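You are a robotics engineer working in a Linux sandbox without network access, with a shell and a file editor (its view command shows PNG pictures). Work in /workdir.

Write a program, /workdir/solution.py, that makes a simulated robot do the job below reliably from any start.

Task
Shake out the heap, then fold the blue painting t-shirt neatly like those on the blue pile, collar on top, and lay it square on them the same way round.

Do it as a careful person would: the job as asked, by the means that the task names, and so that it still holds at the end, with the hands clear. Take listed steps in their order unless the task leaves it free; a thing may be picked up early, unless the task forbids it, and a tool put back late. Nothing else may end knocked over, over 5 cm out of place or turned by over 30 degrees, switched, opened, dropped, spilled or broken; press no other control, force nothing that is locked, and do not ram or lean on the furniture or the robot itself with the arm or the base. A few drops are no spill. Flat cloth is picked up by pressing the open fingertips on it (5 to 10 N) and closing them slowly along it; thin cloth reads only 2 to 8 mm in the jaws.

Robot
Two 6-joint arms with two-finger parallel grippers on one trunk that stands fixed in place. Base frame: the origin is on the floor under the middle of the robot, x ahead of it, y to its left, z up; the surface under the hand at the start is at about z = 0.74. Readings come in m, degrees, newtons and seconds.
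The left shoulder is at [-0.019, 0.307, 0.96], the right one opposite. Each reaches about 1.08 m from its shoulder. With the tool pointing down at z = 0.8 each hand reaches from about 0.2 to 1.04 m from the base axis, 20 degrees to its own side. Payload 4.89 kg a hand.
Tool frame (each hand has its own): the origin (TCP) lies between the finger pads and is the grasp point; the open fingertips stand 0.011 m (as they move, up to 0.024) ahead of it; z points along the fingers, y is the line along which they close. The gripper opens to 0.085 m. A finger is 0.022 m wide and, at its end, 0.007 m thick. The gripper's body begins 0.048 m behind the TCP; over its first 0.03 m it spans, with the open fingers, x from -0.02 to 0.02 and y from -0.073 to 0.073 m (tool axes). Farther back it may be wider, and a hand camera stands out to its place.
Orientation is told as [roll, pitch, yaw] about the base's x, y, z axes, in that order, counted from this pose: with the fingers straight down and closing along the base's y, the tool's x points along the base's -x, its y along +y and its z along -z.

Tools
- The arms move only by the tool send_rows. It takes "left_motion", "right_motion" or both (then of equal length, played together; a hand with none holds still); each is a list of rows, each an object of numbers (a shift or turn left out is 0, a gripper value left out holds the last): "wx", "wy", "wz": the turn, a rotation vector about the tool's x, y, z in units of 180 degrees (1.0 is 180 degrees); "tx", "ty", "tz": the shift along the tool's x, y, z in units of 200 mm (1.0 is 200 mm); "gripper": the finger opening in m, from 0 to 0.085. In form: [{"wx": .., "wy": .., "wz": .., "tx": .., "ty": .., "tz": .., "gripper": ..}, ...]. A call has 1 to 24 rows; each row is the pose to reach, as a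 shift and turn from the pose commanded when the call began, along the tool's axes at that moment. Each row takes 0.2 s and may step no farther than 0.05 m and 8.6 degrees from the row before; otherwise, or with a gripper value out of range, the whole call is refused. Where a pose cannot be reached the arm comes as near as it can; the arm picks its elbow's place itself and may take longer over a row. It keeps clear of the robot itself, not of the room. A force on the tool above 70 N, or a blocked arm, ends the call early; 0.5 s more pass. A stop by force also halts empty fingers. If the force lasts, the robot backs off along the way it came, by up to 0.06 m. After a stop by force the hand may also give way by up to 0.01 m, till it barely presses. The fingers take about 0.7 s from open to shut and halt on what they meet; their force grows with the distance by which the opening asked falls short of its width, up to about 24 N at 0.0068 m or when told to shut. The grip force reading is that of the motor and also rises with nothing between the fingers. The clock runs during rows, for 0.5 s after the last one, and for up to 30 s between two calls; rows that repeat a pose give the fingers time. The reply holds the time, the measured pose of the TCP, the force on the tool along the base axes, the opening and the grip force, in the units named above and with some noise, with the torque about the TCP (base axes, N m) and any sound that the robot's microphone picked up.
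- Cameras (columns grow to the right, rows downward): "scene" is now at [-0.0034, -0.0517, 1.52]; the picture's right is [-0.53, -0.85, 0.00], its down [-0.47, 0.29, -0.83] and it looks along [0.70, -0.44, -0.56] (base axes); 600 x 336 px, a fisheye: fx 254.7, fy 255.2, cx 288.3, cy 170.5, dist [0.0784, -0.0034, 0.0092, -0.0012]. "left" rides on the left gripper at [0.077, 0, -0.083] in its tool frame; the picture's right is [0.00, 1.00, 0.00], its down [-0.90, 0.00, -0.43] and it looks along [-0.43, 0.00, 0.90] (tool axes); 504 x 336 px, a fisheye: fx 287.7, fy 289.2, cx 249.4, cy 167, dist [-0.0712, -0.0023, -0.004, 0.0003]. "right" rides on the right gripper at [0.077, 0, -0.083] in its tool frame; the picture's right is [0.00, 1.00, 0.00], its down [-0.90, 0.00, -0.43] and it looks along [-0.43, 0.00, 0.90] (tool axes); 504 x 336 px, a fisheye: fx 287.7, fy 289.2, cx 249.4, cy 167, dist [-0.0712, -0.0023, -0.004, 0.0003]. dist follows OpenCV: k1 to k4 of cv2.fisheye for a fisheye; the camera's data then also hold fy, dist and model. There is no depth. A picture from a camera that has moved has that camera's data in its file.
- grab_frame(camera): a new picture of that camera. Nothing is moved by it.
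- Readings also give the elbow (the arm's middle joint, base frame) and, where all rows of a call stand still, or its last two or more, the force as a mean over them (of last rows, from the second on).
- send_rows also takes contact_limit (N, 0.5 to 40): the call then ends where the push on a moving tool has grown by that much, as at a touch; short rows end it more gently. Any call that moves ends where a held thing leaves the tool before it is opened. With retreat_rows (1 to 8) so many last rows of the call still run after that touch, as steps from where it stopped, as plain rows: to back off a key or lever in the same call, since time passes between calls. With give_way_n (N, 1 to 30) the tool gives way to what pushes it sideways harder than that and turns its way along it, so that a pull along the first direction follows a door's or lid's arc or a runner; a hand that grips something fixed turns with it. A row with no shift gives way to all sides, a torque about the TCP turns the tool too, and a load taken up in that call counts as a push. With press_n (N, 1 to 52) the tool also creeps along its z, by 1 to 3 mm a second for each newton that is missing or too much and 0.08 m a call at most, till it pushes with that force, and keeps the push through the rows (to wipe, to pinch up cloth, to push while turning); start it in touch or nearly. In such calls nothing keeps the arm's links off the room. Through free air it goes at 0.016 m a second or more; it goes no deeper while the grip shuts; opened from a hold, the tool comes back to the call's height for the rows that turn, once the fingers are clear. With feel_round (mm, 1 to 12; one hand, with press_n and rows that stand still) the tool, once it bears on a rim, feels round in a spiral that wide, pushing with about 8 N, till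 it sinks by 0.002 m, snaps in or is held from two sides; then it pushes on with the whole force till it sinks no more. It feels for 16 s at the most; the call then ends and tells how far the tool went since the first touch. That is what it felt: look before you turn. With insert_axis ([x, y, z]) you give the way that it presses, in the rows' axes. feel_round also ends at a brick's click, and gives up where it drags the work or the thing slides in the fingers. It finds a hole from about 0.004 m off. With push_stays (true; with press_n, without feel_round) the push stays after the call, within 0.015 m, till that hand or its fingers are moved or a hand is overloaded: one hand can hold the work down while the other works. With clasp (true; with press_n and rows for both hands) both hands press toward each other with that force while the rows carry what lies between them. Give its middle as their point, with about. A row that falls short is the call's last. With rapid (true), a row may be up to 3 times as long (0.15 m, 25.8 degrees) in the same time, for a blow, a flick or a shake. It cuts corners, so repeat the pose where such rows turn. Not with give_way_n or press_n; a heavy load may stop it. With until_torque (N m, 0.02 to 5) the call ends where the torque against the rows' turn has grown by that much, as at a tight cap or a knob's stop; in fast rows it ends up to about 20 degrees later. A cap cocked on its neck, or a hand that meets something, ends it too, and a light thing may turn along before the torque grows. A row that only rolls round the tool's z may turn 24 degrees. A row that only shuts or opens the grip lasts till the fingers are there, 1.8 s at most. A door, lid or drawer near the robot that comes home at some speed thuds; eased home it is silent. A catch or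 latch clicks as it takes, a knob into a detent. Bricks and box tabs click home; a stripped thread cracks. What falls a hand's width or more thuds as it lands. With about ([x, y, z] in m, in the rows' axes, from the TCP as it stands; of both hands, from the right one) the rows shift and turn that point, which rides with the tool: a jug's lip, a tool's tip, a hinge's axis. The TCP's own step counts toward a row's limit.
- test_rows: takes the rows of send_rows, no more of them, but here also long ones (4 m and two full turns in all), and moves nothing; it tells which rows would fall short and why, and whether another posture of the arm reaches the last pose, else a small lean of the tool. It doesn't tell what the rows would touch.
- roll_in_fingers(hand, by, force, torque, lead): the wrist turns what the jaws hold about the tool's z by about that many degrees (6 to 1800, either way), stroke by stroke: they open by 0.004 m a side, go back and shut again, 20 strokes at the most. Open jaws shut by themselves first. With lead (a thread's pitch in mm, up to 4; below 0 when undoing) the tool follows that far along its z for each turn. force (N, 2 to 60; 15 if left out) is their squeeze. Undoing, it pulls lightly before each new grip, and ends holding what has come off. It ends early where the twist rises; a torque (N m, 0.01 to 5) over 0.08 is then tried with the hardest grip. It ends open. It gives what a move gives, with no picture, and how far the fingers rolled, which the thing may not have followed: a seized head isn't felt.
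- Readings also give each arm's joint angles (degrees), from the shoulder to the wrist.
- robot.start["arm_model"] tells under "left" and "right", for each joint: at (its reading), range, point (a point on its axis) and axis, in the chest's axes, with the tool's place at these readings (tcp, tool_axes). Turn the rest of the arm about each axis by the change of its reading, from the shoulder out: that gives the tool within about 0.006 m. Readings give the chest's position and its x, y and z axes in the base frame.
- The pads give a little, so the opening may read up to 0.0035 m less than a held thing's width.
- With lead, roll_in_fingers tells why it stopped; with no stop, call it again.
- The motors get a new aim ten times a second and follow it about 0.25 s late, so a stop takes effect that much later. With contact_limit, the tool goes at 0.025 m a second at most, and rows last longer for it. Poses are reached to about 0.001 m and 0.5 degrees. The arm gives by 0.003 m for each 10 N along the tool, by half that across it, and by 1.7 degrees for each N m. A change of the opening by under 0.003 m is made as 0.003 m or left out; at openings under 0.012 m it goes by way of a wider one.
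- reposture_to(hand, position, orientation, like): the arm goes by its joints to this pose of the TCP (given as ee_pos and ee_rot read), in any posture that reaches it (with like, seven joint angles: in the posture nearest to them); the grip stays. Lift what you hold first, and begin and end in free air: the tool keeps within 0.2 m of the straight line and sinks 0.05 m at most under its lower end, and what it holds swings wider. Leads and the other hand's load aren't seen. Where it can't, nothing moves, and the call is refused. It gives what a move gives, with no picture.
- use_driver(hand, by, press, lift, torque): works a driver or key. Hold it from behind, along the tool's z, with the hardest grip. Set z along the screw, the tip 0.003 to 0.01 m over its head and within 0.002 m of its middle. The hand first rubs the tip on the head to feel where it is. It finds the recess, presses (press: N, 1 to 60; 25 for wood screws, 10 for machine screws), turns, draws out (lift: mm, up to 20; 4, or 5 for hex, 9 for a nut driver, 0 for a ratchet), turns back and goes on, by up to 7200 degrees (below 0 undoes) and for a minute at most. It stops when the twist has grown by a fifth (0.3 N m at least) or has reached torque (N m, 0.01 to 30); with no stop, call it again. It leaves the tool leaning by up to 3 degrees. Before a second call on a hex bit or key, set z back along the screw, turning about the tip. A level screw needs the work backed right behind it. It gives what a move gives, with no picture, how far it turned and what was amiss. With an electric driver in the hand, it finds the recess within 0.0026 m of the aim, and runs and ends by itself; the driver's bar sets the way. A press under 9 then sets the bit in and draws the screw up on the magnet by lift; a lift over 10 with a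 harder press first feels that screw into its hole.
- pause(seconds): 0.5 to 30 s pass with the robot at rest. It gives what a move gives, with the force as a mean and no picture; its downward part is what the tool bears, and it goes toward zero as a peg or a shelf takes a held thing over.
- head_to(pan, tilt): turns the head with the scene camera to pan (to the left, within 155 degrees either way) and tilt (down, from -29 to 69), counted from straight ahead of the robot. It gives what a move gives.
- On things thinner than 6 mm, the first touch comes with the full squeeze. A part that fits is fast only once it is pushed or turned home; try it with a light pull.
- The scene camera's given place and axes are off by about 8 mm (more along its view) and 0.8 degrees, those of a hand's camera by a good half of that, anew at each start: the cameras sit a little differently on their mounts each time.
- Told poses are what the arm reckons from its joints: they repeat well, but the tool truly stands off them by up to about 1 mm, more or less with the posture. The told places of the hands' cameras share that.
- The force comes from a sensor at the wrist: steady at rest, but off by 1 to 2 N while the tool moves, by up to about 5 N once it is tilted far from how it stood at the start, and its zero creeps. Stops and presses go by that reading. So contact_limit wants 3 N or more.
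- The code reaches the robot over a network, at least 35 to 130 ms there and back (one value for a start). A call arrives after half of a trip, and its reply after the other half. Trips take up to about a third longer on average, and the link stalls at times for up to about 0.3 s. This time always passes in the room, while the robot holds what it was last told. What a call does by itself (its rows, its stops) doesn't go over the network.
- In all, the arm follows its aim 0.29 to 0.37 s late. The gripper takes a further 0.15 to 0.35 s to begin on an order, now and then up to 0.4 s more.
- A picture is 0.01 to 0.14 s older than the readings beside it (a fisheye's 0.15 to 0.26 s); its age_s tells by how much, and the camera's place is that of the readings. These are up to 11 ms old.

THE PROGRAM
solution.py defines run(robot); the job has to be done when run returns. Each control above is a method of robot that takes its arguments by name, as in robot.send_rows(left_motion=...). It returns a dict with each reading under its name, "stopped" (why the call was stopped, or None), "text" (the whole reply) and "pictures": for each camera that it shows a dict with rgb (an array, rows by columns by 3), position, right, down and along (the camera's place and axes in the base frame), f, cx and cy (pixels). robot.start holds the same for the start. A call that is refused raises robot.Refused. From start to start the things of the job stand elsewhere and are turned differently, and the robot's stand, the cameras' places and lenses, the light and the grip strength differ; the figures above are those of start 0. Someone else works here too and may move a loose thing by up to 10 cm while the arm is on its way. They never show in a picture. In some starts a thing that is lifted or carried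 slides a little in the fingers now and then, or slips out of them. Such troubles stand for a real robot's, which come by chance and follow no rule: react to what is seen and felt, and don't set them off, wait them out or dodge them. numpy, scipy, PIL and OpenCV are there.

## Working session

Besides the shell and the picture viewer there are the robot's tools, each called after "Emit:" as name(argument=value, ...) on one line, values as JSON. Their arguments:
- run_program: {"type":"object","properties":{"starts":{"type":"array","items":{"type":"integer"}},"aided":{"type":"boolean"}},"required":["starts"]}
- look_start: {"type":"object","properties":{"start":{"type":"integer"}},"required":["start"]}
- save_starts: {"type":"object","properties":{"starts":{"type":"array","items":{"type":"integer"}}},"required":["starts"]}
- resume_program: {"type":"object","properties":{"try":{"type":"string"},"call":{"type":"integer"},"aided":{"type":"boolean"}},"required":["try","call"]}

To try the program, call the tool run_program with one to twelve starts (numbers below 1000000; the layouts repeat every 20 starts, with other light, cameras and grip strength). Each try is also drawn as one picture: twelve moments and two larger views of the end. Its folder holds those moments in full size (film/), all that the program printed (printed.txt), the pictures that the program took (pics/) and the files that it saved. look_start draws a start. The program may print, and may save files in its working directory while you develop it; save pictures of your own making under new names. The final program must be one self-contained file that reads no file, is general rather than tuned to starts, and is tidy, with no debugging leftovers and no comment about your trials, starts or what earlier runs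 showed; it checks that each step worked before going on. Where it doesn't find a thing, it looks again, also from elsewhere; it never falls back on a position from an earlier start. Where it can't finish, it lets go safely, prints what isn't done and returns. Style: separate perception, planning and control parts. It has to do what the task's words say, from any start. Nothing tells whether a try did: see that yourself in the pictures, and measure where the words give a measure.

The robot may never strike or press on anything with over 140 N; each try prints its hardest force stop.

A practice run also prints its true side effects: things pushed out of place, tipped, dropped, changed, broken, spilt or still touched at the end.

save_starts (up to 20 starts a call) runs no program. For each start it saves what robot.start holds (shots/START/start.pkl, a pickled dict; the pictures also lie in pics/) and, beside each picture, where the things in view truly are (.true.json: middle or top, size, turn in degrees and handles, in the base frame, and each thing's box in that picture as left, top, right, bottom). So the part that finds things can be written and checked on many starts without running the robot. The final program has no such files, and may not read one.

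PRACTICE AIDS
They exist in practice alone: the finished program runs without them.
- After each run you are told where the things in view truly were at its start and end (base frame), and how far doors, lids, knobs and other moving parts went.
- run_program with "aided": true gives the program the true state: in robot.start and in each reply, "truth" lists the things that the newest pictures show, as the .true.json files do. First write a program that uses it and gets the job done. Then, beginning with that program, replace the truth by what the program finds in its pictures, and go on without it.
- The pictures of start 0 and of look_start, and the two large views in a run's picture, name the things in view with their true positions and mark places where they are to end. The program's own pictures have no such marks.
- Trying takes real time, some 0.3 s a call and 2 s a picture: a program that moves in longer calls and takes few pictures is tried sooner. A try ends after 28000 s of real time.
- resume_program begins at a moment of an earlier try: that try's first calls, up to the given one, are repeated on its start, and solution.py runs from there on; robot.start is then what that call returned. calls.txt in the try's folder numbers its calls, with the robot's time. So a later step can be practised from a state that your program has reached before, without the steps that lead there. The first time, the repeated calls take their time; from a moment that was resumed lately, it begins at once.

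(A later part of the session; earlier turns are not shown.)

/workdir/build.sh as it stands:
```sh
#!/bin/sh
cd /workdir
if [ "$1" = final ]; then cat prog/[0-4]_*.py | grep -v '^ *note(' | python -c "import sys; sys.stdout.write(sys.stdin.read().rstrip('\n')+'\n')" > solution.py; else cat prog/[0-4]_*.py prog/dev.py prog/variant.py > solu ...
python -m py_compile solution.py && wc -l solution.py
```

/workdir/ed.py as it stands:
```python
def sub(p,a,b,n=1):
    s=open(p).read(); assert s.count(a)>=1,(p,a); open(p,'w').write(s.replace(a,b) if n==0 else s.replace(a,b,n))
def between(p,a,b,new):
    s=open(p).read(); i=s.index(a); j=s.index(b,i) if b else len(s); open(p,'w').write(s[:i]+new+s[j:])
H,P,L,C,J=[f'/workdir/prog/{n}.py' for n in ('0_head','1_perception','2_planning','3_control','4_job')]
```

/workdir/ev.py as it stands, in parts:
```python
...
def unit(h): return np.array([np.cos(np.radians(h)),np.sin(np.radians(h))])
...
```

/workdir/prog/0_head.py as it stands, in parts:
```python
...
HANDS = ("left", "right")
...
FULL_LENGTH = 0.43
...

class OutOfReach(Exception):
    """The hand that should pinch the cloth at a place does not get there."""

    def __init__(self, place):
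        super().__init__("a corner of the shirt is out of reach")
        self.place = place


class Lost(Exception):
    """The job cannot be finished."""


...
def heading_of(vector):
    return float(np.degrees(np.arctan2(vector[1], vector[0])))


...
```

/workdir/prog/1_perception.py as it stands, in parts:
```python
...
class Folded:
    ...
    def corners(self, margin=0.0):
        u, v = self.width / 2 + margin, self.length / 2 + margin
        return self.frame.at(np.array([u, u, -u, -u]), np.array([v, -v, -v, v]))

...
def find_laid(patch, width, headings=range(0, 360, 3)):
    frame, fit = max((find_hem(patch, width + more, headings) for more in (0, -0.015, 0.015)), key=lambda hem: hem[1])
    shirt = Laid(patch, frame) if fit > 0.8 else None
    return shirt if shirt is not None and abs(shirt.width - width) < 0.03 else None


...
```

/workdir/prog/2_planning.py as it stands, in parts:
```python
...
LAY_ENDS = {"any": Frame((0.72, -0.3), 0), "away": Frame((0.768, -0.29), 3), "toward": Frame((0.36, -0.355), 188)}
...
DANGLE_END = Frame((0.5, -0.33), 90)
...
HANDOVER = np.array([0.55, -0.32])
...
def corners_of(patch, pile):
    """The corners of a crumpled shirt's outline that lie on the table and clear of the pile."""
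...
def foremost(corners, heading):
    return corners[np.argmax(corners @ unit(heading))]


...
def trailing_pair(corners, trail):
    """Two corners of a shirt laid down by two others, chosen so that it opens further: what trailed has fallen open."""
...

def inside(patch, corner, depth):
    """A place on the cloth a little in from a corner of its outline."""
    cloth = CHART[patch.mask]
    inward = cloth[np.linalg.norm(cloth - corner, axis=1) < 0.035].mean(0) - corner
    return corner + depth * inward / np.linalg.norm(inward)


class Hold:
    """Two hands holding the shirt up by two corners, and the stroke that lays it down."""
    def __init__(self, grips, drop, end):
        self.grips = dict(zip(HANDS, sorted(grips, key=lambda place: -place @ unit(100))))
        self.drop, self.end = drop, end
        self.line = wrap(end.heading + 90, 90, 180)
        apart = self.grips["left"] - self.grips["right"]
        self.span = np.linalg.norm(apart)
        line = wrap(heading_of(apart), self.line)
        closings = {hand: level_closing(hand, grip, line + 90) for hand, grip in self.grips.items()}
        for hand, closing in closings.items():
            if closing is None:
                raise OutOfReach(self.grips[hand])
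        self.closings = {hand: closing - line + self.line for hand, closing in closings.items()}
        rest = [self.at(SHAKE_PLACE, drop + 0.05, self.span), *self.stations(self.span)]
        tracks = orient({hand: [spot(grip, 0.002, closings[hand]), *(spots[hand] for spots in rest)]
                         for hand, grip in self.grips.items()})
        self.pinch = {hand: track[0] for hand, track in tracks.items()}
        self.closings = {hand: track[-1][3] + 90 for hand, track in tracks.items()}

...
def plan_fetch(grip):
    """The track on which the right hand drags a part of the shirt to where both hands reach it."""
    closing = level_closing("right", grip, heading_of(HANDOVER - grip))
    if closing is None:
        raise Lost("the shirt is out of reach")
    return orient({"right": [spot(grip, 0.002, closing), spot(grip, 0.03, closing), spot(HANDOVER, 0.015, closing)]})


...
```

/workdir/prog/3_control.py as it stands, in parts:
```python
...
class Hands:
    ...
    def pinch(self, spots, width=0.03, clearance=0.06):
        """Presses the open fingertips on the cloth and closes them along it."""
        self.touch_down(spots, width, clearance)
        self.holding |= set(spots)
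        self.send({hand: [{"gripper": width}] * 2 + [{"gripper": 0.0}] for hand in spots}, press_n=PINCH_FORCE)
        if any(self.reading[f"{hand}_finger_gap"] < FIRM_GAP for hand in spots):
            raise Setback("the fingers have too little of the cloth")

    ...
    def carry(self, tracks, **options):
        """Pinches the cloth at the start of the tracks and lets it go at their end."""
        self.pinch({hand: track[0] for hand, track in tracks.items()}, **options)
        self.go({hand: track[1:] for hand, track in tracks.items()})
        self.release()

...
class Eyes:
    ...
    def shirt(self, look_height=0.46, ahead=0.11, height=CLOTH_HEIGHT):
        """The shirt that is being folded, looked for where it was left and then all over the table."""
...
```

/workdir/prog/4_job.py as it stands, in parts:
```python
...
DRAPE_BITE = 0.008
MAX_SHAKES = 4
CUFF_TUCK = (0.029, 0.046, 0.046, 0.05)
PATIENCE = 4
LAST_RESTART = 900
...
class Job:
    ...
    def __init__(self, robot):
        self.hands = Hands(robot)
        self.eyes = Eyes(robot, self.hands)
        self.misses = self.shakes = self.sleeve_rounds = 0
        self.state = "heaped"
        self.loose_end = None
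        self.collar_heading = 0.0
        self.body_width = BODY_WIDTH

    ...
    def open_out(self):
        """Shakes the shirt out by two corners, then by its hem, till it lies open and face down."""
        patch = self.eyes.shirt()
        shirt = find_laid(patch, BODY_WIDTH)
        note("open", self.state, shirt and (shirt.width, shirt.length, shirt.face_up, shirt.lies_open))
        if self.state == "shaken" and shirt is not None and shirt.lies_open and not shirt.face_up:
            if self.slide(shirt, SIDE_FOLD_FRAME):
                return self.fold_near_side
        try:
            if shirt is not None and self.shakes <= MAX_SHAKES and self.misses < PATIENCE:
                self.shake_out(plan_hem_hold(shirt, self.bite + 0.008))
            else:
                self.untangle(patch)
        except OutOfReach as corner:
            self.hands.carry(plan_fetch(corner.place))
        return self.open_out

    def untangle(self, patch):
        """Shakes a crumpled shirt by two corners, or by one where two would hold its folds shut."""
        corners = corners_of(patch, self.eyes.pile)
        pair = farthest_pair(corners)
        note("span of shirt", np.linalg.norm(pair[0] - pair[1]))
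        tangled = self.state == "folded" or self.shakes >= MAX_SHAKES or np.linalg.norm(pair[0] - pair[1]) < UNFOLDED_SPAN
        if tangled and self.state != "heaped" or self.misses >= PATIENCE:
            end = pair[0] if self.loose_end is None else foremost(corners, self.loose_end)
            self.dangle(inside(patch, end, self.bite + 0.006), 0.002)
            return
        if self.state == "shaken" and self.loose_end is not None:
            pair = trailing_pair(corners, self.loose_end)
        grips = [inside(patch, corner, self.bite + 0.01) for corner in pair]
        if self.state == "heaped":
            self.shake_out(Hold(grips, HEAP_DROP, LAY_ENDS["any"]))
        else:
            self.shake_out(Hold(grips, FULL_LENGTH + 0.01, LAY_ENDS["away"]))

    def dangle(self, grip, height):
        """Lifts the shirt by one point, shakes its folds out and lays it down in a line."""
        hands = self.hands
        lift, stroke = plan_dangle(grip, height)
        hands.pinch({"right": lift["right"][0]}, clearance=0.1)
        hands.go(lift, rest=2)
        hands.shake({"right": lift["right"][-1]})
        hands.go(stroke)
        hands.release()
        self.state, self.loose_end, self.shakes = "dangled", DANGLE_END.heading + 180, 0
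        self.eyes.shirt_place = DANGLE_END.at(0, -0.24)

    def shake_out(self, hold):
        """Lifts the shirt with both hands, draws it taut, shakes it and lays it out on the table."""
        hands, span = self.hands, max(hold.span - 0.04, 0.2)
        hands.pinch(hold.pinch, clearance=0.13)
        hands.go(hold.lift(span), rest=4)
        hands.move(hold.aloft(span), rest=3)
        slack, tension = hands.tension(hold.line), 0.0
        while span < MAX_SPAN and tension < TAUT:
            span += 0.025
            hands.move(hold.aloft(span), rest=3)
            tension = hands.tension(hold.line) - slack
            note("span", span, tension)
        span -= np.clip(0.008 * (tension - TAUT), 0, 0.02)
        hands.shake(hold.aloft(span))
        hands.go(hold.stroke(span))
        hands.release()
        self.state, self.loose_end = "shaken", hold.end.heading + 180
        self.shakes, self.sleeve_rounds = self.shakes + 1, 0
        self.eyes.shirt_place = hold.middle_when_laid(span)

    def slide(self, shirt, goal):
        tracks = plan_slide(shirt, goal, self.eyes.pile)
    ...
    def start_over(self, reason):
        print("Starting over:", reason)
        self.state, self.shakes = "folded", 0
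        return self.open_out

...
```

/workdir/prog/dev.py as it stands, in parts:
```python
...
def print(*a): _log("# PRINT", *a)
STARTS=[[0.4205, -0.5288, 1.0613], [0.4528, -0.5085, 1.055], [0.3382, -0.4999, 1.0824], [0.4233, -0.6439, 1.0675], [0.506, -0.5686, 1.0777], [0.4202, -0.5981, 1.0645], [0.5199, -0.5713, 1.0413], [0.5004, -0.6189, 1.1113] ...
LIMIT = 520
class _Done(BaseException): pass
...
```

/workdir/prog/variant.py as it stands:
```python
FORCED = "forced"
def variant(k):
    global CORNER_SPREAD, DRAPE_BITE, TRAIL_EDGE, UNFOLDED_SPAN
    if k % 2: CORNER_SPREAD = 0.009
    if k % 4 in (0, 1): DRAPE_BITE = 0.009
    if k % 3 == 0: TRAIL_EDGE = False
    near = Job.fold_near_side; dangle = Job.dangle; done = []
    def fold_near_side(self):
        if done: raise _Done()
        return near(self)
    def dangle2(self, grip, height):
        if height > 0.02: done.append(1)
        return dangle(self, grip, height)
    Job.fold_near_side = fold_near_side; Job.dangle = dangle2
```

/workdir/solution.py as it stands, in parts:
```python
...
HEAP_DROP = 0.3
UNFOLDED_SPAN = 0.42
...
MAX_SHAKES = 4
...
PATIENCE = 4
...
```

```bash
cd /workdir && for k in 102 105 111; do echo == $k; grep -n -B3 -A2 -E "fell short|blocked" runs/019_start$k/log.txt | cut -c1-420 | head -24; done
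```

```text
== 102
271-   truth [[0.6120 -0.5920 0.7490] [0.8460 -0.6550 0.7470] [0.5740 -0.6900 0.7520] [0.5450 -0.3310 0.7670]] neck [0.5150 -0.4480 0.7440] open 0.5300 top 0.7800 c [0.6510 -0.5140 0.7500]
272-# open shaken None
273-# span of shirt 0.4704
274:[374.7s/4312] c186 open_out/untangle/shake_out/pinch/touch_down 8 stop: stopped in row 8 (left hand): the arm was blocked (arm near the other arm); the commanded pose is now the measured one l: [0.4996, -0.3064, 0.9436] [0.0, -1.4, -43.2] F[-0.3, -1.2, -0.5] g0.0304 0.1 r: [0.7927, -0.6218, 0.9716] [-1.4, -9.9, -20.0] F[1.0, -0.5, -1.6] g0.03 0.1
275:   EXTRA {'left hand out of reach, approached as far as the arm can': 'row 8 (row 8: the arm would meet the other arm; short by 0.089 m and 20.0 degrees)', 'right hand out of reach, approached as far as the arm can': 'row 8 (row 8: the arm would meet the other arm; short by 0.045 m and 3.0 degrees)', 'stops so far': 1, 'stopped in row 8 (left hand)': 'the arm was blocked (arm near the other arm); the commanded po
276:# PRINT Trying again: stopped in row 8 (left hand): the arm was blocked (arm near the other arm); the commanded pose is now the measured one
277-[375.6s/4314] c187 put_down/release 1 stop: None l: [0.5005, -0.3043, 0.9437] [0.0, -1.2, -43.1] F[-1.1, 0.0, 0.1] g0.03 0.1 r: [0.7913, -0.6205, 0.9715] [-1.4, -10.0, -19.8] F[0.1, 0.1, -0.6] g0.03 0.0
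278-   EXTRA {'stops so far': 1}
--
287-# span of shirt 0.4702
288-[382.0s/4322] c191 open_out/untangle/shake_out/pinch/touch_down 8 stop: None l: [0.5101, -0.3842, 0.9209] [-0.4, -8.5, -49.5] F[-0.3, -0.2, 0.5] g0.03 0.0 r: [0.8179, -0.6328, 0.9293] [-0.2, -0.1, -23.4] F[-0.3, 0.9, -0.3] g0.03 0.0
289-   EXTRA {'left hand out of reach, approached as far as the arm can': 'row 8 (row 8: the arm would meet the other arm; short by 0.097 m and 22.0 degrees)', 'right hand out of reach, approached as far as the arm can': 'row 8 (row 8: the arm would meet the other arm; short by 0.047 m and 3.0 degrees)', 'stops so far': 1}
290:# PRINT Trying again: a hand fell short of its aim
291-[382.9s/4324] c192 put_down/release 1 stop: None l: [0.5108, -0.3843, 0.9211] [-0.4, -8.6, -49.4] F[-0.3, 0.3, 0.2] g0.03 0.0 r: [0.8176, -0.633, 0.929] [-0.2, -0.2, -23.4] F[-0.2, 0.5, -0.9] g0.03 0.0
292-   EXTRA {'stops so far': 1}
== 105
349-# span of shirt 0.4624
350-[462.2s/4982] c240 open_out/untangle/shake_out/pinch/touch_down 7 stop: None l: [0.4275, -0.3963, 0.8957] [-0.4, -1.3, -28.1] F[-0.2, 0.3, 0.2] g0.0296 0.1 r: [0.7817, -0.583, 0.9095] [0.3, 0.0, -26.6] F[0.0, 0.0, 0.2] g0.03 0.0
351-   EXTRA {'right hand out of reach, approached as far as the arm can': 'row 7 (row 7: the arm would meet the other arm; short by 0.021 m and 1.0 degrees)'}
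352:# PRINT Trying again: a hand fell short of its aim
353-[463.1s/4984] c241 put_down/release 1 stop: None l: [0.4284, -0.3961, 0.8952] [-0.7, -1.4, -28.1] F[0.2, 0.7, 0.1] g0.0296 0.0 r: [0.782, -0.5829, 0.9102] [0.3, -0.1, -26.6] F[0.1, -0.1, 0.2] g0.03 0.1
354-[464.0s/4986] c242 put_down/release/draw_back/move/go 2 stop: None l: [0.4284, -0.3961, 0.9069] [-0.7, -1.4, -28.1] F[0.3, -0.1, -0.3] g0.0296 0.0 r: [0.782, -0.5827, 0.9345] [0.3, -0.1, -26.6] F[-0.2, 0.5, 0.0] g0.03 0.1
--
361-# span of shirt 0.4624
362-[469.2s/4996] c245 open_out/untangle/shake_out/pinch/touch_down 7 stop: None l: [0.436, -0.3974, 0.896] [-0.8, -1.8, -27.7] F[0.2, 0.3, 0.2] g0.0296 0.1 r: [0.7826, -0.5835, 0.9042] [-0.1, 0.5, -27.1] F[0.0, 0.1, -0.3] g0.03 0.0
363-   EXTRA {'right hand out of reach, approached as far as the arm can': 'row 7 (row 7: the arm would meet the other arm; short by 0.014 m and 1.0 degrees)'}
364:# PRINT Trying again: a hand fell short of its aim
365-[470.1s/4997] c246 put_down/release 1 stop: None l: [0.4373, -0.3978, 0.8963] [-1.1, -2.0, -27.7] F[0.1, 0.2, 0.1] g0.0296 0.0 r: [0.7826, -0.5831, 0.9045] [-0.1, 0.4, -27.1] F[0.3, 0.3, 0.3] g0.03 0.1
366-[471.0s/4998] c247 put_down/release/draw_back/move/go 2 stop: None l: [0.4363, -0.3973, 0.9077] [-1.6, -2.5, -27.6] F[0.5, 0.1, 0.3] g0.0296 0.0 r: [0.7824, -0.5832, 0.9294] [-0.1, 0.4, -27.1] F[0.2, 0.1, 0.1] g0.03 0.0
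== 111
294-# span of shirt 0.4488
295-[404.9s/4663] c200 open_out/untangle/shake_out/pinch/touch_down 7 stop: None l: [0.4218, -0.4013, 0.8961] [-1.0, -1.4, -22.3] F[-0.9, -0.7, 0.4] g0.03 0.0 r: [0.785, -0.5514, 0.9118] [-0.1, 0.4, -21.6] F[-0.7, -0.3, 0.0] g0.03 0.1
296-   EXTRA {'right hand out of reach, approached as far as the arm can': 'row 7 (row 7: the arm would meet the other arm; short by 0.021 m and 1.0 degrees)'}
297:# PRINT Trying again: a hand fell short of its aim
298-[405.8s/4664] c201 put_down/release 1 stop: None l: [0.4229, -0.4014, 0.8958] [-1.3, -1.6, -22.3] F[-1.1, -0.4, -0.1] g0.03 0.0 r: [0.7852, -0.5511, 0.9122] [-0.1, 0.2, -21.6] F[-0.7, -0.2, -0.3] g0.03 0.0
299-[406.8s/4666] c202 put_down/release/draw_back/move/go 2 stop: None l: [0.4226, -0.4011, 0.9104] [-1.3, -2.1, -22.3] F[-0.4, -0.1, 0.0] g0.03 0.1 r: [0.785, -0.551, 0.9373] [-0.1, 0.2, -21.6] F[-0.9, 0.2, -0.5] g0.03 0.1
--
306-# span of shirt 0.4495
307-[412.1s/4675] c205 open_out/untangle/shake_out/pinch/touch_down 7 stop: None l: [0.426, -0.4034, 0.8952] [-1.4, -2.2, -21.9] F[-0.5, -1.1, 0.1] g0.0303 0.1 r: [0.7855, -0.5465, 0.9046] [0.2, 0.5, -21.1] F[-1.0, 0.0, -0.7] g0.03 0.0
308-   EXTRA {'right hand out of reach, approached as far as the arm can': 'row 7 (row 7: the arm would meet the other arm; short by 0.013 m and 1.0 degrees)'}
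309:# PRINT Trying again: a hand fell short of its aim
310-[413.1s/4676] c206 put_down/release 1 stop: None l: [0.4272, -0.4035, 0.8946] [-1.7, -2.3, -21.9] F[-0.1, -0.7, 0.5] g0.0303 0.0 r: [0.7858, -0.5464, 0.9048] [0.1, 0.3, -21.1] F[-0.9, 0.2, -0.5] g0.03 0.0
311-[414.0s/4677] c207 put_down/release/draw_back/move/go 2 stop: None l: [0.4262, -0.403, 0.9102] [-1.7, -2.8, -21.9] F[-0.6, -0.3, 0.0] g0.0303 0.0 r: [0.7857, -0.5465, 0.9297] [0.1, 0.3, -21.1] F[-0.5, 0.2, -0.3] g0.03 0.0
```

```bash
cd /workdir && cat kin.py | head -80; cat mock.py | head -80
```

```text
import pickle, numpy as np
from scipy.spatial.transform import Rotation as Rot
S=pickle.load(open('/workdir/shots/0/start.pkl','rb')); M=S['arm_model']; CH=np.array([0,0,0.96])
DOWN = np.diag([-1.0, 1.0, -1.0])
def ori(roll=0, pitch=0, yaw=0):
    return Rot.from_euler('xyz', [roll, pitch, yaw], degrees=True).as_matrix() @ DOWN
def frame(z, y):
    z=np.array(z,float); z/=np.linalg.norm(z); y=np.array(y,float); y-=z*(y@z); y/=np.linalg.norm(y)
    return np.stack([np.cross(y,z),y,z],1)
IDX=[0,1,3,4,5,6]
def rv(a,t):
    K=np.array([[0,-a[2],a[1]],[a[2],0,-a[0]],[-a[1],a[0],0]]); return np.eye(3)+np.sin(t)*K+(1-np.cos(t))*K@K
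def fk(h,q):
    m=M[h]; R=np.eye(3); t=np.zeros(3); pts=[]; axs=[]
    for k,i in enumerate(IDX):
        a=np.array(m['axis'][i]); a=a/np.linalg.norm(a); p=np.array(m['point'][i])
        pts.append(R@p+t+CH); axs.append(R@a)
        Ri=rv(a,np.radians(q[k]-m['at'][i])); t=R@(p-Ri@p)+t; R=R@Ri
    return R@np.array(m['tcp'])+t+CH, R@np.array(m['tool_axes']).T, np.array(pts), np.array(axs)
def ik(h,p,R,q,it=40):
    q=np.array(q,float); rg=np.array(M[h]['range'])[IDX]
    for _ in range(it):
        p0,R0,pts,axs=fk(h,q)
        e=np.r_[p-p0,0.3*Rot.from_matrix(R@R0.T).as_rotvec()]
        if np.linalg.norm(e)<2e-4: break
        J=np.vstack([np.cross(axs,p0-pts).T,0.3*axs.T])
        d=np.degrees(J.T@np.linalg.solve(J@J.T+1e-4*np.eye(6),e)); d*=min(1,10/np.abs(d).max())
        q=np.clip(q+d,rg[:,0],rg[:,1])
    return q,np.linalg.norm(e)
def home(h): return np.array(M[h]['at'])[IDX]
def track(h,ways,q=None,verbose=True):
    q=home(h) if q is None else q; worst=0
    for p,R in ways:
        p=np.array(p,float); p0,R0,_,_=fk(h,q); w=Rot.from_matrix(R0.T@R).as_rotvec()
        n=int(max(np.linalg.norm(p-p0)/0.05,np.linalg.norm(w)/0.15))+1; e=0; j6=[]
        for i in range(1,n+1):
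            q,ei=ik(h,p0+(p-p0)*i/n,R0@Rot.from_rotvec(w*i/n).as_matrix(),q); e=max(e,ei); j6.append(q[4])
        worst=max(worst,e)
        if verbose: print(h,p,'q',q.round(),'err',round(e,3),'j6',round(min(j6)),round(max(j6)),'elbow',fk(h,q)[2][2].round(2))
    return q,worst
if __name__=='__main__':
    track('left',[([0.4,0.25,1.1],frame([0.15,-1,0],[1,0,0])),([0.42,-0.31,0.97],frame([0.3,-1,0],[1,0.3,0]))])
    track('left',[([0.4,-0.05,1.1],frame([0.6,-1,0],[1,0,0])),([0.42,-0.31,0.97],frame([0.5,-1,0],[1,0.3,0]))])
    for lean in (0,20,30,45):
        out=[]
        for x in (0.35,0.4,0.5,0.6,0.7,0.8,0.9):
            q=home('left'); last=None
            for y in np.arange(0.1,-0.8,-0.01):
                d=np.array([x-0.06,y-0.42,0]); d/=np.linalg.norm(d); a=np.radians(lean)
                R=Rot.from_rotvec(np.cross([0,0,-1],d)*a).as_matrix()@ori()
                q,e=ik('left',np.array([x,y,0.76]),R,q,100)
                if e<1e-3 and q[2]>10: last=y
            out.append((x,round(float(last),2)))
        print(lean,out)
import sys, pickle, numpy as np, os
from scipy.spatial.transform import Rotation as Rot
import kin
class Refused(Exception): pass
def segdist(a,b,c,d):
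    t=np.linspace(0,1,12)[:,None]; A=a+(b-a)*t; B=c+(d-c)*t
    return np.linalg.norm(A[:,None]-B[None],axis=2).min()
def caps(h,q):
    p,R,pts,ax=kin.fk(h,q); s=ax[1]*np.sign(ax[1]@(pts[1]-pts[0]))
    sh=pts[0]+s*0.138; el=pts[2]; elo=el+s*0.131
    w2=pts[4]; w3=w2+ax[4]*(ax[4]@(pts[5]-w2))
    return {'upper':(sh,elo,0.06),'elbow':(el-s*0.04,elo+s*0.04,0.06),'fore':(el,pts[3],0.045),'w1':(pts[3],w2,0.05),'w2':(w2-(w3-w2)*0.35,w3,0.042),'w3':(w3-R[:,2]*0.04,p-R[:,2]*0.13,0.047),
            'grip':(p-R[:,2]*0.07+R[:,1]*0.045,p-R[:,2]*0.07-R[:,1]*0.045,0.028),'cam':(p-R[:,2]*0.09,p-R[:,2]*0.09+R[:,0]*0.08,0.022)}
class Mock:
    Refused=Refused
    def __init__(s,k,truth=None):
        s.start=pickle.load(open(f'/workdir/shots/{k}/start.pkl','rb')); s.truth=truth; s.t=0; s.n=0
        s.q={h:np.array(s.start[h+'_joint angles'])[kin.IDX] for h in ('left','right')}; s.g={'left':.085,'right':.085}
        if truth: s.start['truth']=truth(s)
    def rep(s):
        r=dict(s.start); r['time_s']=s.t; r['pictures']={}; r.pop('arm_model')
        for h in s.q:
            p,R,_,_=kin.fk(h,s.q[h]); r[h+'_ee_pos']=[round(float(v),4) for v in p]; r[h+'_ee_rot']=[round(float(v),2) for v in Rot.from_matrix(R@kin.DOWN.T).as_euler('xyz',degrees=True)]
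            r[h+'_joint angles']=[round(float(v),1) for v in np.insert(s.q[h],2,0)]; r[h+'_finger_gap']=max(s.g[h],0.003)
        if s.truth: r['truth']=s.truth(s)
        return r
    def send_rows(s,left_motion=None,right_motion=None,rapid=False,**kw):
        s.n+=1; M={h:m for h,m in (('left',left_motion),('right',right_motion)) if m}; P={h:kin.fk(h,s.q[h])[:2] for h in M}; msg={}
        n=len(next(iter(M.values()))); assert all(len(m)==n for m in M.values()) and n<=24
        prev={h:(np.zeros(3),np.eye(3)) for h in M}
        for i in range(n):
            for h,m in M.items():
                r=m[i]; t=np.array([r.get(k,0) for k in ('tx','ty','tz')])*0.2; W=Rot.from_rotvec(np.array([r.get(k,0) for k in ('wx','wy','wz')])*np.pi).as_matrix()
                f=3 if rapid else 1
                if np.linalg.norm(t-prev[h][0])>0.05*f+1e-6 or np.degrees(Rot.from_matrix(prev[h][1].T@W).magnitude())>8.6*f: raise Refused(f'step too long {h} row {i}')
                prev[h]=(t,W); p,R=P[h]
                s.q[h],e=kin.ik(h,p+R@t,R@W,s.q[h]); s.g[h]=r.get('gripper',s.g[h])
                if e>0.001: msg[h+' short']=(i,round(e,3),s.q[h].round())
                if min(abs(s.q[h][4]),180-abs(s.q[h][4]))<20: msg[h+' wrist singular']=(i,s.q[h].round())
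            C={h:caps(h,s.q[h]) for h in s.q}
            for a,A in C['left'].items():
                for b,B in C['right'].items():
                    d=segdist(A[0],A[1],B[0],B[1])-A[2]-B[2]
                    if d<0.025 and d<msg.get('close',(9,))[0]: msg['close']=(round(d,3),a,b,i)
            for h in C:
                for a,A in C[h].items():
                    for e in A[:2]:
                        if e[0]>0.28 and e[2]-A[2]<0.75: msg[h+' low']=(a,i,round(e[2]-A[2],3))
                        if e[0]+A[2]>0.84 and e[2]+A[2]>1.33 or e[0]+A[2]>1.04: msg[h+' shelf/wall']=(a,i,e.round(2))
        if msg: print('\ncall',s.n,'t',round(s.t,1),{h:kin.fk(h,s.q[h])[0].round(2) for h in M},msg)
        s.t+=n*0.2+0.6
        return s.rep()
    def grab_frame(s,camera): return {'pictures':{camera:s.start['pictures'][camera]},'text':'','stopped':None}
    def head_to(s,**k): return s.rep()
    def pause(s,seconds): s.t+=seconds; return s.rep()
def load():
    src=open('/workdir/solution.py').read(); os.makedirs('/tmp/mock',exist_ok=True); os.chdir('/tmp/mock')
    if os.path.exists('log.txt'): os.remove('log.txt')
    G={'__name__':'sol'}; exec(compile(src,'solution.py','exec'),G); return G
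```

```bash
cd /workdir && cat > am.py <<'EOF'
import glob,re,numpy as np
import matplotlib; matplotlib.use('Agg'); import matplotlib.pyplot as plt
pts=[]
for f in sorted(glob.glob('runs/01[0-9]_*/log.txt')):
    L=open(f).read().split('\n')
    for i,l in enumerate(L):
        if 'shake_out' in l and 'touch_down' in l and ' l: ' in l and ' r: ' in l:
            a,b=[np.array(eval(m)) for m in re.findall(r' [lr]: (\[[^\]]*\])',l)]
            bad='other arm' in L[i+1]
            if bad or a[2]<0.79:
                d=b[:2]-[0.06,-0.42]; n=np.linalg.norm(d); d/=n; o=a[:2]-[0.06,-0.42]
                pts.append((o@d,d[0]*o[1]-d[1]*o[0],n,bad))
                if bad: print(f[5:17],a,b,np.round(pts[-1],3),re.findall('short by [0-9.]+',L[i+1]))
P=np.array(pts,float); ok=P[P[:,3]==0]; ok=ok[np.argsort(ok[:,1])]; print(ok[:25].round(3)); print(len(ok)); ok=ok[np.argsort(np.hypot(ok[:,0],ok[:,1]))]; print(np.c_[ok[:12],np.hypot(ok[:12,0],ok[:12,1])].round(3))
EOF
python am.py 2>&1 | tail -70
```

```text
Traceback (most recent call last):
  File "/workdir/am.py", line 2, in <module>
    import matplotlib; matplotlib.use('Agg'); import matplotlib.pyplot as plt
    ^^^^^^^^^^^^^^^^^
ModuleNotFoundError: No module named 'matplotlib'
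```

```bash
cd /workdir && sed -i '/matplotlib/d' am.py && python am.py 2>&1 | tail -70
```

```text
013_start13/ [ 0.3034 -0.2544  0.9612] [ 0.4613 -0.7274  0.9916] [0.093 0.279 0.506 1.   ] ['short by 0.033']
013_start13/ [ 0.3058 -0.2557  0.9606] [ 0.4604 -0.7426  0.9893] [0.088 0.282 0.514 1.   ] ['short by 0.035']
013_start13/ [ 0.3055 -0.2578  0.96  ] [ 0.4596 -0.7402  0.9939] [0.09  0.28  0.512 1.   ] ['short by 0.034', 'short by 0.004']
013_start13/ [ 0.3073 -0.2658  0.9587] [ 0.4577 -0.7397  0.9954] [0.096 0.275 0.51  1.   ] ['short by 0.026', 'short by 0.007']
013_start13/ [ 0.3071 -0.2622  0.9596] [ 0.4592 -0.7419  0.9931] [0.093 0.278 0.513 1.   ] ['short by 0.029', 'short by 0.004']
013_start13/ [ 0.3069 -0.2607  0.9607] [ 0.4552 -0.7382  0.9993] [0.092 0.279 0.507 1.   ] ['short by 0.031', 'short by 0.012']
013_start13/ [ 0.306  -0.2536  0.9616] [ 0.4599 -0.7421  0.9899] [0.087 0.284 0.513 1.   ] ['short by 0.037']
013_start13/ [ 0.3065 -0.2591  0.9608] [ 0.4561 -0.7374  0.9991] [0.092 0.28  0.508 1.   ] ['short by 0.032', 'short by 0.012']
019_start102 [ 0.4996 -0.3064  0.9436] [ 0.7927 -0.6218  0.9716] [0.394 0.226 0.76  1.   ] ['short by 0.089', 'short by 0.045']
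019_start102 [ 0.5101 -0.3842  0.9209] [ 0.8179 -0.6328  0.9293] [0.424 0.156 0.787 1.   ] ['short by 0.097', 'short by 0.047']
019_start105 [ 0.4275 -0.3963  0.8957] [ 0.7817 -0.583   0.9095] [0.353 0.104 0.74  1.   ] ['short by 0.021']
019_start105 [ 0.436  -0.3974  0.896 ] [ 0.7826 -0.5835  0.9042] [0.362 0.105 0.741 1.   ] ['short by 0.014']
019_start111 [ 0.4218 -0.4013  0.8961] [ 0.785  -0.5514  0.9118] [0.353 0.083 0.737 1.   ] ['short by 0.021']
019_start111 [ 0.426  -0.4034  0.8952] [ 0.7855 -0.5465  0.9046] [0.358 0.079 0.736 1.   ] ['short by 0.013']
[[ 0.715 -0.065  0.508  0.   ]
 [ 0.785  0.003  0.578  0.   ]
 [ 0.337  0.021  0.635  0.   ]
 [ 0.289  0.029  0.521  0.   ]
 [ 0.257  0.037  0.499  0.   ]
 [ 0.27   0.039  0.516  0.   ]
 [ 0.486  0.045  0.73   0.   ]
 [ 0.27   0.052  0.512  0.   ]
 [ 0.367  0.081  0.743  0.   ]
 [ 0.429  0.081  0.686  0.   ]
 [ 0.547  0.091  0.757  0.   ]
 [ 0.484  0.11   0.713  0.   ]
 [ 0.477  0.111  0.702  0.   ]
 [ 0.361  0.12   0.75   0.   ]
 [ 0.309  0.154  0.503  0.   ]
 [ 0.294  0.156  0.651  0.   ]
 [ 0.471  0.161  0.591  0.   ]
 [ 0.469  0.161  0.595  0.   ]
 [ 0.467  0.162  0.591  0.   ]
 [ 0.477  0.162  0.599  0.   ]
 [ 0.468  0.162  0.594  0.   ]
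 [ 0.473  0.163  0.595  0.   ]
 [ 0.475  0.163  0.597  0.   ]
 [ 0.474  0.163  0.599  0.   ]
 [ 0.464  0.163  0.587  0.   ]]
190
[[0.257 0.037 0.499 0.    0.259]
 [0.27  0.039 0.516 0.    0.273]
 [0.27  0.052 0.512 0.    0.275]
 [0.289 0.029 0.521 0.    0.29 ]
 [0.097 0.297 0.387 0.    0.313]
 [0.105 0.296 0.396 0.    0.314]
 [0.294 0.156 0.651 0.    0.333]
 [0.337 0.021 0.635 0.    0.338]
 [0.255 0.224 0.538 0.    0.34 ]
 [0.309 0.154 0.503 0.    0.345]
 [0.262 0.241 0.421 0.    0.356]
 [0.105 0.356 0.311 0.    0.371]]
```

```bash
cd /workdir && cat > e21.py <<'EOF'
from ed import *
between(H,"class OutOfReach","class Lost",'''class OutOfReach(Setback):
    """One of the two places where the hands should pinch the cloth is too far for its hand."""

    def __init__(self, place, other):
        super().__init__("a corner of the shirt is out of reach")
        self.place, self.other = place, other


''')
sub(L,"""        for hand, closing in closings.items():
            if closing is None:
                raise OutOfReach(self.grips[hand])
""","""        for hand, other in zip(HANDS, HANDS[::-1]):
            if closings[hand] is None:
                raise OutOfReach(self.grips[hand], self.grips[other])
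""")
sub(L,"def inside(patch, corner, depth):",'''def fetched_pair(corners, fetched, other):
    """Two corners of a shirt, found again after one of them was dragged to the handover place."""
    apart = min(np.linalg.norm(other - fetched), np.linalg.norm(other - HANDOVER))
    places = HANDOVER, HANDOVER + apart * unit(heading_of(other - HANDOVER))
    return [corners[np.argmax(np.linalg.norm(corners - far, axis=1) - 2 * np.linalg.norm(corners - near, axis=1))]
            for near, far in (places, places[::-1])]


def inside(patch, corner, depth):''')
sub(J,"""        except OutOfReach as corner:
            self.hands.carry(plan_fetch(corner.place))
        return self.open_out
""","""        except OutOfReach as corner:
            self.hands.carry(plan_fetch(corner.place))
            patch = self.eyes.shirt()
            self.shake_by(patch, fetched_pair(corners_of(patch, self.eyes.pile), corner.place, corner.other))
        return self.open_out
""")
between(J,"        tangled = self.state","    def dangle(",'''        tangled = self.state == "folded" or self.shakes >= MAX_SHAKES or np.linalg.norm(pair[0] - pair[1]) < UNFOLDED_SPAN
        if tangled and self.state != "heaped" and self.dangles < MAX_DANGLES or self.misses >= PATIENCE:
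            end = pair[0] if self.loose_end is None else foremost(corners, self.loose_end)
            self.dangle(inside(patch, end, self.bite + 0.004), 0.002)
        elif self.state == "shaken" and self.loose_end is not None:
            self.shake_by(patch, trailing_pair(corners, self.loose_end))
        else:
            self.shake_by(patch, pair)

    def shake_by(self, patch, corners):
        grips = [inside(patch, corner, self.bite + 0.01) for corner in corners]
        if self.state == "heaped":
            self.shake_out(Hold(grips, HEAP_DROP, LAY_ENDS["any"]))
        else:
            self.shake_out(Hold(grips, FULL_LENGTH + 0.01, LAY_ENDS["away"]))

''')
sub(J,"self.misses = self.shakes = self.sleeve_rounds = 0","self.misses = self.shakes = self.dangles = self.sleeve_rounds = 0")
sub(J,"""        self.state, self.loose_end, self.shakes = "dangled", DANGLE_END.heading + 180, 0
""","""        self.state, self.loose_end = "dangled", DANGLE_END.heading + 180
        self.shakes, self.dangles = 0, self.dangles + 1
""")
sub(J,"""        self.shakes, self.sleeve_rounds = self.shakes + 1, 0
""","""        self.shakes, self.sleeve_rounds = self.shakes + 1, 0
        if self.shakes >= 2:
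            self.dangles = 0
""")
sub(J,"""        self.state, self.shakes = "folded", 0
        return self.open_out""","""        self.state, self.shakes, self.dangles = "folded", 0, 0
        return self.open_out""")
sub(J,"MAX_SHAKES = 4\n","MAX_SHAKES = 4\nMAX_DANGLES = 2\n")
sub(J,"hands.pinch(hold.pinch, clearance=0.13)",'hands.pinch(hold.pinch, clearance=0.13 if self.state == "heaped" else 0.08)')
open('/workdir/prog/variant.py','w').write('def variant(k): pass\n')
sub('/workdir/prog/dev.py','LIMIT = 520','LIMIT = 480')
EOF
python e21.py && ./build.sh && python - <<'EOF'
from pv import *
import time
for k,n in ((108,None),):
    import re
    L=open(f'/workdir/runs/019_start{k}/log.txt').read().split('\n')
    s=0
    for l in L:
        if l.startswith('   snap'): s=int(l.split()[1])
        if l.startswith('# laid') :
            p=patch('019',k,s); t=time.time()
            r=[find_laid(p,w,-82+np.arange(-81,82,3)) for w in (0.315,0.25,0.184)]
            print(s,l,[x and round(x.width,3) for x in r],round(time.time()-t,2))
EOF
python m2.py 2>&1 | tail -60 | cut -c1-330
```

```text
1393 solution.py
13 # laid [1 [0.5266 -0.3087] -81.3179 0.3200 0.4310] [np.float64(0.32), None, None] 0.69
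15 # laid [1 [0.5035 -0.3280] -83.3639 0.3220 0.4310] [np.float64(0.322), None, None] 0.69
16 # laid None [None, np.float64(0.234), None] 0.68
17 # laid None [None, np.float64(0.234), None] 0.68
28 # laid [1 [0.5320 -0.3190] -82.0000 0.3140 0.4210] [np.float64(0.314), None, None] 0.71
30 # laid [1 [0.5322 -0.3262] -75.6590 0.3140 0.4230] [np.float64(0.314), None, None] 0.67
31 # laid [1 [0.5526 -0.3182] -74.6361 0.2380 0.4290] [None, np.float64(0.238), None] 0.65
32 # laid [1 [0.5359 -0.3160] -75.3179 0.1900 0.4350] [None, None, np.float64(0.19)] 0.63
34 # laid [1 [0.7611 -0.3692] 184.7275 0.1880 0.4370] [None, None, np.float64(0.18)] 0.67
call 283 t 533.6 {'right': array([ 0.55, -0.32,  0.78])} {'close': (np.float64(-0.052), 'grip', 'w3', 0)}

call 284 t 534.4 {'right': array([ 0.55, -0.32,  0.83])} {'close': (np.float64(-0.048), 'grip', 'w3', 0)}
   fetch 9.0
call 285 t 535.4 {'left': array([0.42, 0.34, 1.09]), 'right': array([ 0.53, -0.51,  1.22])} {'close': (np.float64(-0.021), 'cam', 'w3', 0)}

call 294 t 553.4 {'left': array([ 0.36, -0.36,  0.78]), 'right': array([ 0.4 , -0.64,  0.78])} {'right shelf/wall': ('grip', 7, array([ 0.82, -0.56,  1.31]))}
   hem False 22.8
call 298 t 563.0 {'left': array([ 0.39, -0.37,  0.83]), 'right': array([ 0.73, -0.56,  0.83])} {'close': (np.float64(0.024), 'w1', 'upper', 6)}
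   slide 9.0
call 311 t 590.0 {'left': array([ 0.36, -0.36,  0.78]), 'right': array([ 0.4 , -0.64,  0.78])} {'right shelf/wall': ('grip', 7, array([ 0.82, -0.56,  1.31]))}
   hem again 22.8   hem True 22.4   slide 11.2   hem again 22.6   sleeve 7.4   sleeve 7.2   pull 7.2   pull 6.8   side1 10.0   side2 10.0   slide 10.40 [ 0.705 -0.018] -7.0
   drape 19.0
call 403 t 757.2 {'left': array([0.43, 0.09, 0.76]), 'right': array([ 0.42, -0.05,  0.76])} {'close': (np.float64(0.011), 'grip', 'grip', 11)}
   last 14.8   off 21.21 [ 0.811 -0.124] 2.0
   drape 18.4
call 432 t 817.6 {'left': array([ 0.53, -0.06,  0.76]), 'right': array([ 0.53, -0.2 ,  0.76])} {'close': (np.float64(0.011), 'grip', 'grip', 11)}
   last 14.8   off 21.63 [ 0.727 -0.118] 10.0
   drape 17.8
call 461 t 878.0 {'left': array([ 0.44, -0.1 ,  0.76]), 'right': array([ 0.46, -0.24,  0.76])} {'close': (np.float64(0.011), 'grip', 'grip', 11)}
   last 15.0   off 21.24 [ 0.663 -0.058] -15.0
   drape 19.0
call 490 t 939.2 {'left': array([0.41, 0.08, 0.76]), 'right': array([ 0.37, -0.05,  0.76])} {'close': (np.float64(0.011), 'grip', 'grip', 11)}
   last 15.0   off 20.26 [ 0.794 -0.119] 3.0
   drape 17.8
call 518 t 998.0 {'left': array([ 0.51, -0.06,  0.76]), 'right': array([ 0.52, -0.2 ,  0.76])} {'close': (np.float64(0.011), 'grip', 'grip', 11)}
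   last 14.8   off 21.68 [ 0.773 -0.039] 20.0
   drape 18.2
call 547 t 1058.6 {'left': array([ 0.48, -0.07,  0.76]), 'right': array([ 0.53, -0.2 ,  0.76])} {'close': (np.float64(0.011), 'grip', 'grip', 11)}
   last 14.6   off 21.69 [ 0.659 -0.066] 11.0
   drape 17.8
call 576 t 1119.4 {'left': array([ 0.37, -0.05,  0.76]), 'right': array([ 0.4 , -0.19,  0.76])} {'close': (np.float64(0.011), 'grip', 'grip', 11)}
   last 15.0   off 21.010 [ 0.681 -0.061] -19.0
   drape 19.0
call 605 t 1180.4 {'left': array([0.44, 0.1 , 0.76]), 'right': array([ 0.39, -0.04,  0.76])} {'close': (np.float64(0.011), 'grip', 'grip', 11)}
   last 15.0   off 20.211 [ 0.662 -0.036] -5.0
   drape 18.4
call 633 t 1239.6 {'left': array([0.39, 0.06, 0.76]), 'right': array([ 0.38, -0.08,  0.76])} {'close': (np.float64(0.011), 'grip', 'grip', 11)}
   last 14.8   off 21.013 [ 0.655 -0.052] -7.0
   drape 18.4
call 662 t 1299.6 {'left': array([0.38, 0.05, 0.76]), 'right': array([ 0.37, -0.09,  0.76])} {'close': (np.float64(0.011), 'grip', 'grip', 11)}
   last 14.8   off 20.014 [ 0.673 -0.077] 2.0
   drape 18.4
call 690 t 1358.6 {'left': array([ 0.39, -0.02,  0.76]), 'right': array([ 0.39, -0.16,  0.76])} {'close': (np.float64(0.011), 'grip', 'grip', 11)}
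   last 14.8   off 20.215 [ 0.656 -0.06 ] 16.0
   drape 17.8
call 718 t 1417.2 {'left': array([ 0.37, -0.07,  0.76]), 'right': array([ 0.41, -0.21,  0.76])} {'close': (np.float64(0.011), 'grip', 'grip', 11)}
   last 14.6   off 20.216 [ 0.781 -0.004] -1.0
   drape 19.0
call 746 t 1477.4 {'left': array([0.5 , 0.07, 0.76]), 'right': array([ 0.5 , -0.07,  0.76])} {'close': (np.float64(0.011), 'grip', 'grip', 11)}
   last 14.8   off 22.017 [ 0.679 -0.044] -21.0
   drape 19.0
call 775 t 1539.4 {'left': array([0.44, 0.12, 0.76]), 'right': array([ 0.39, -0.01,  0.76])} {'close': (np.float64(0.011), 'grip', 'grip', 11)}
   last 15.0   off 20.218 [ 0.695 -0.127] 11.0
   drape 17.8
call 803 t 1598.0 {'left': array([ 0.41, -0.11,  0.76]), 'right': array([ 0.43, -0.25,  0.76])} {'close': (np.float64(0.011), 'grip', 'grip', 11)}
   last 14.8   off 21.019 [ 0.769 -0.134] 14.0
   drape 17.8
call 832 t 1658.0 {'left': array([ 0.48, -0.13,  0.76]), 'right': array([ 0.51, -0.27,  0.76])} {'close': (np.float64(0.011), 'grip', 'grip', 11)}
   last 14.6   off 21.2
```

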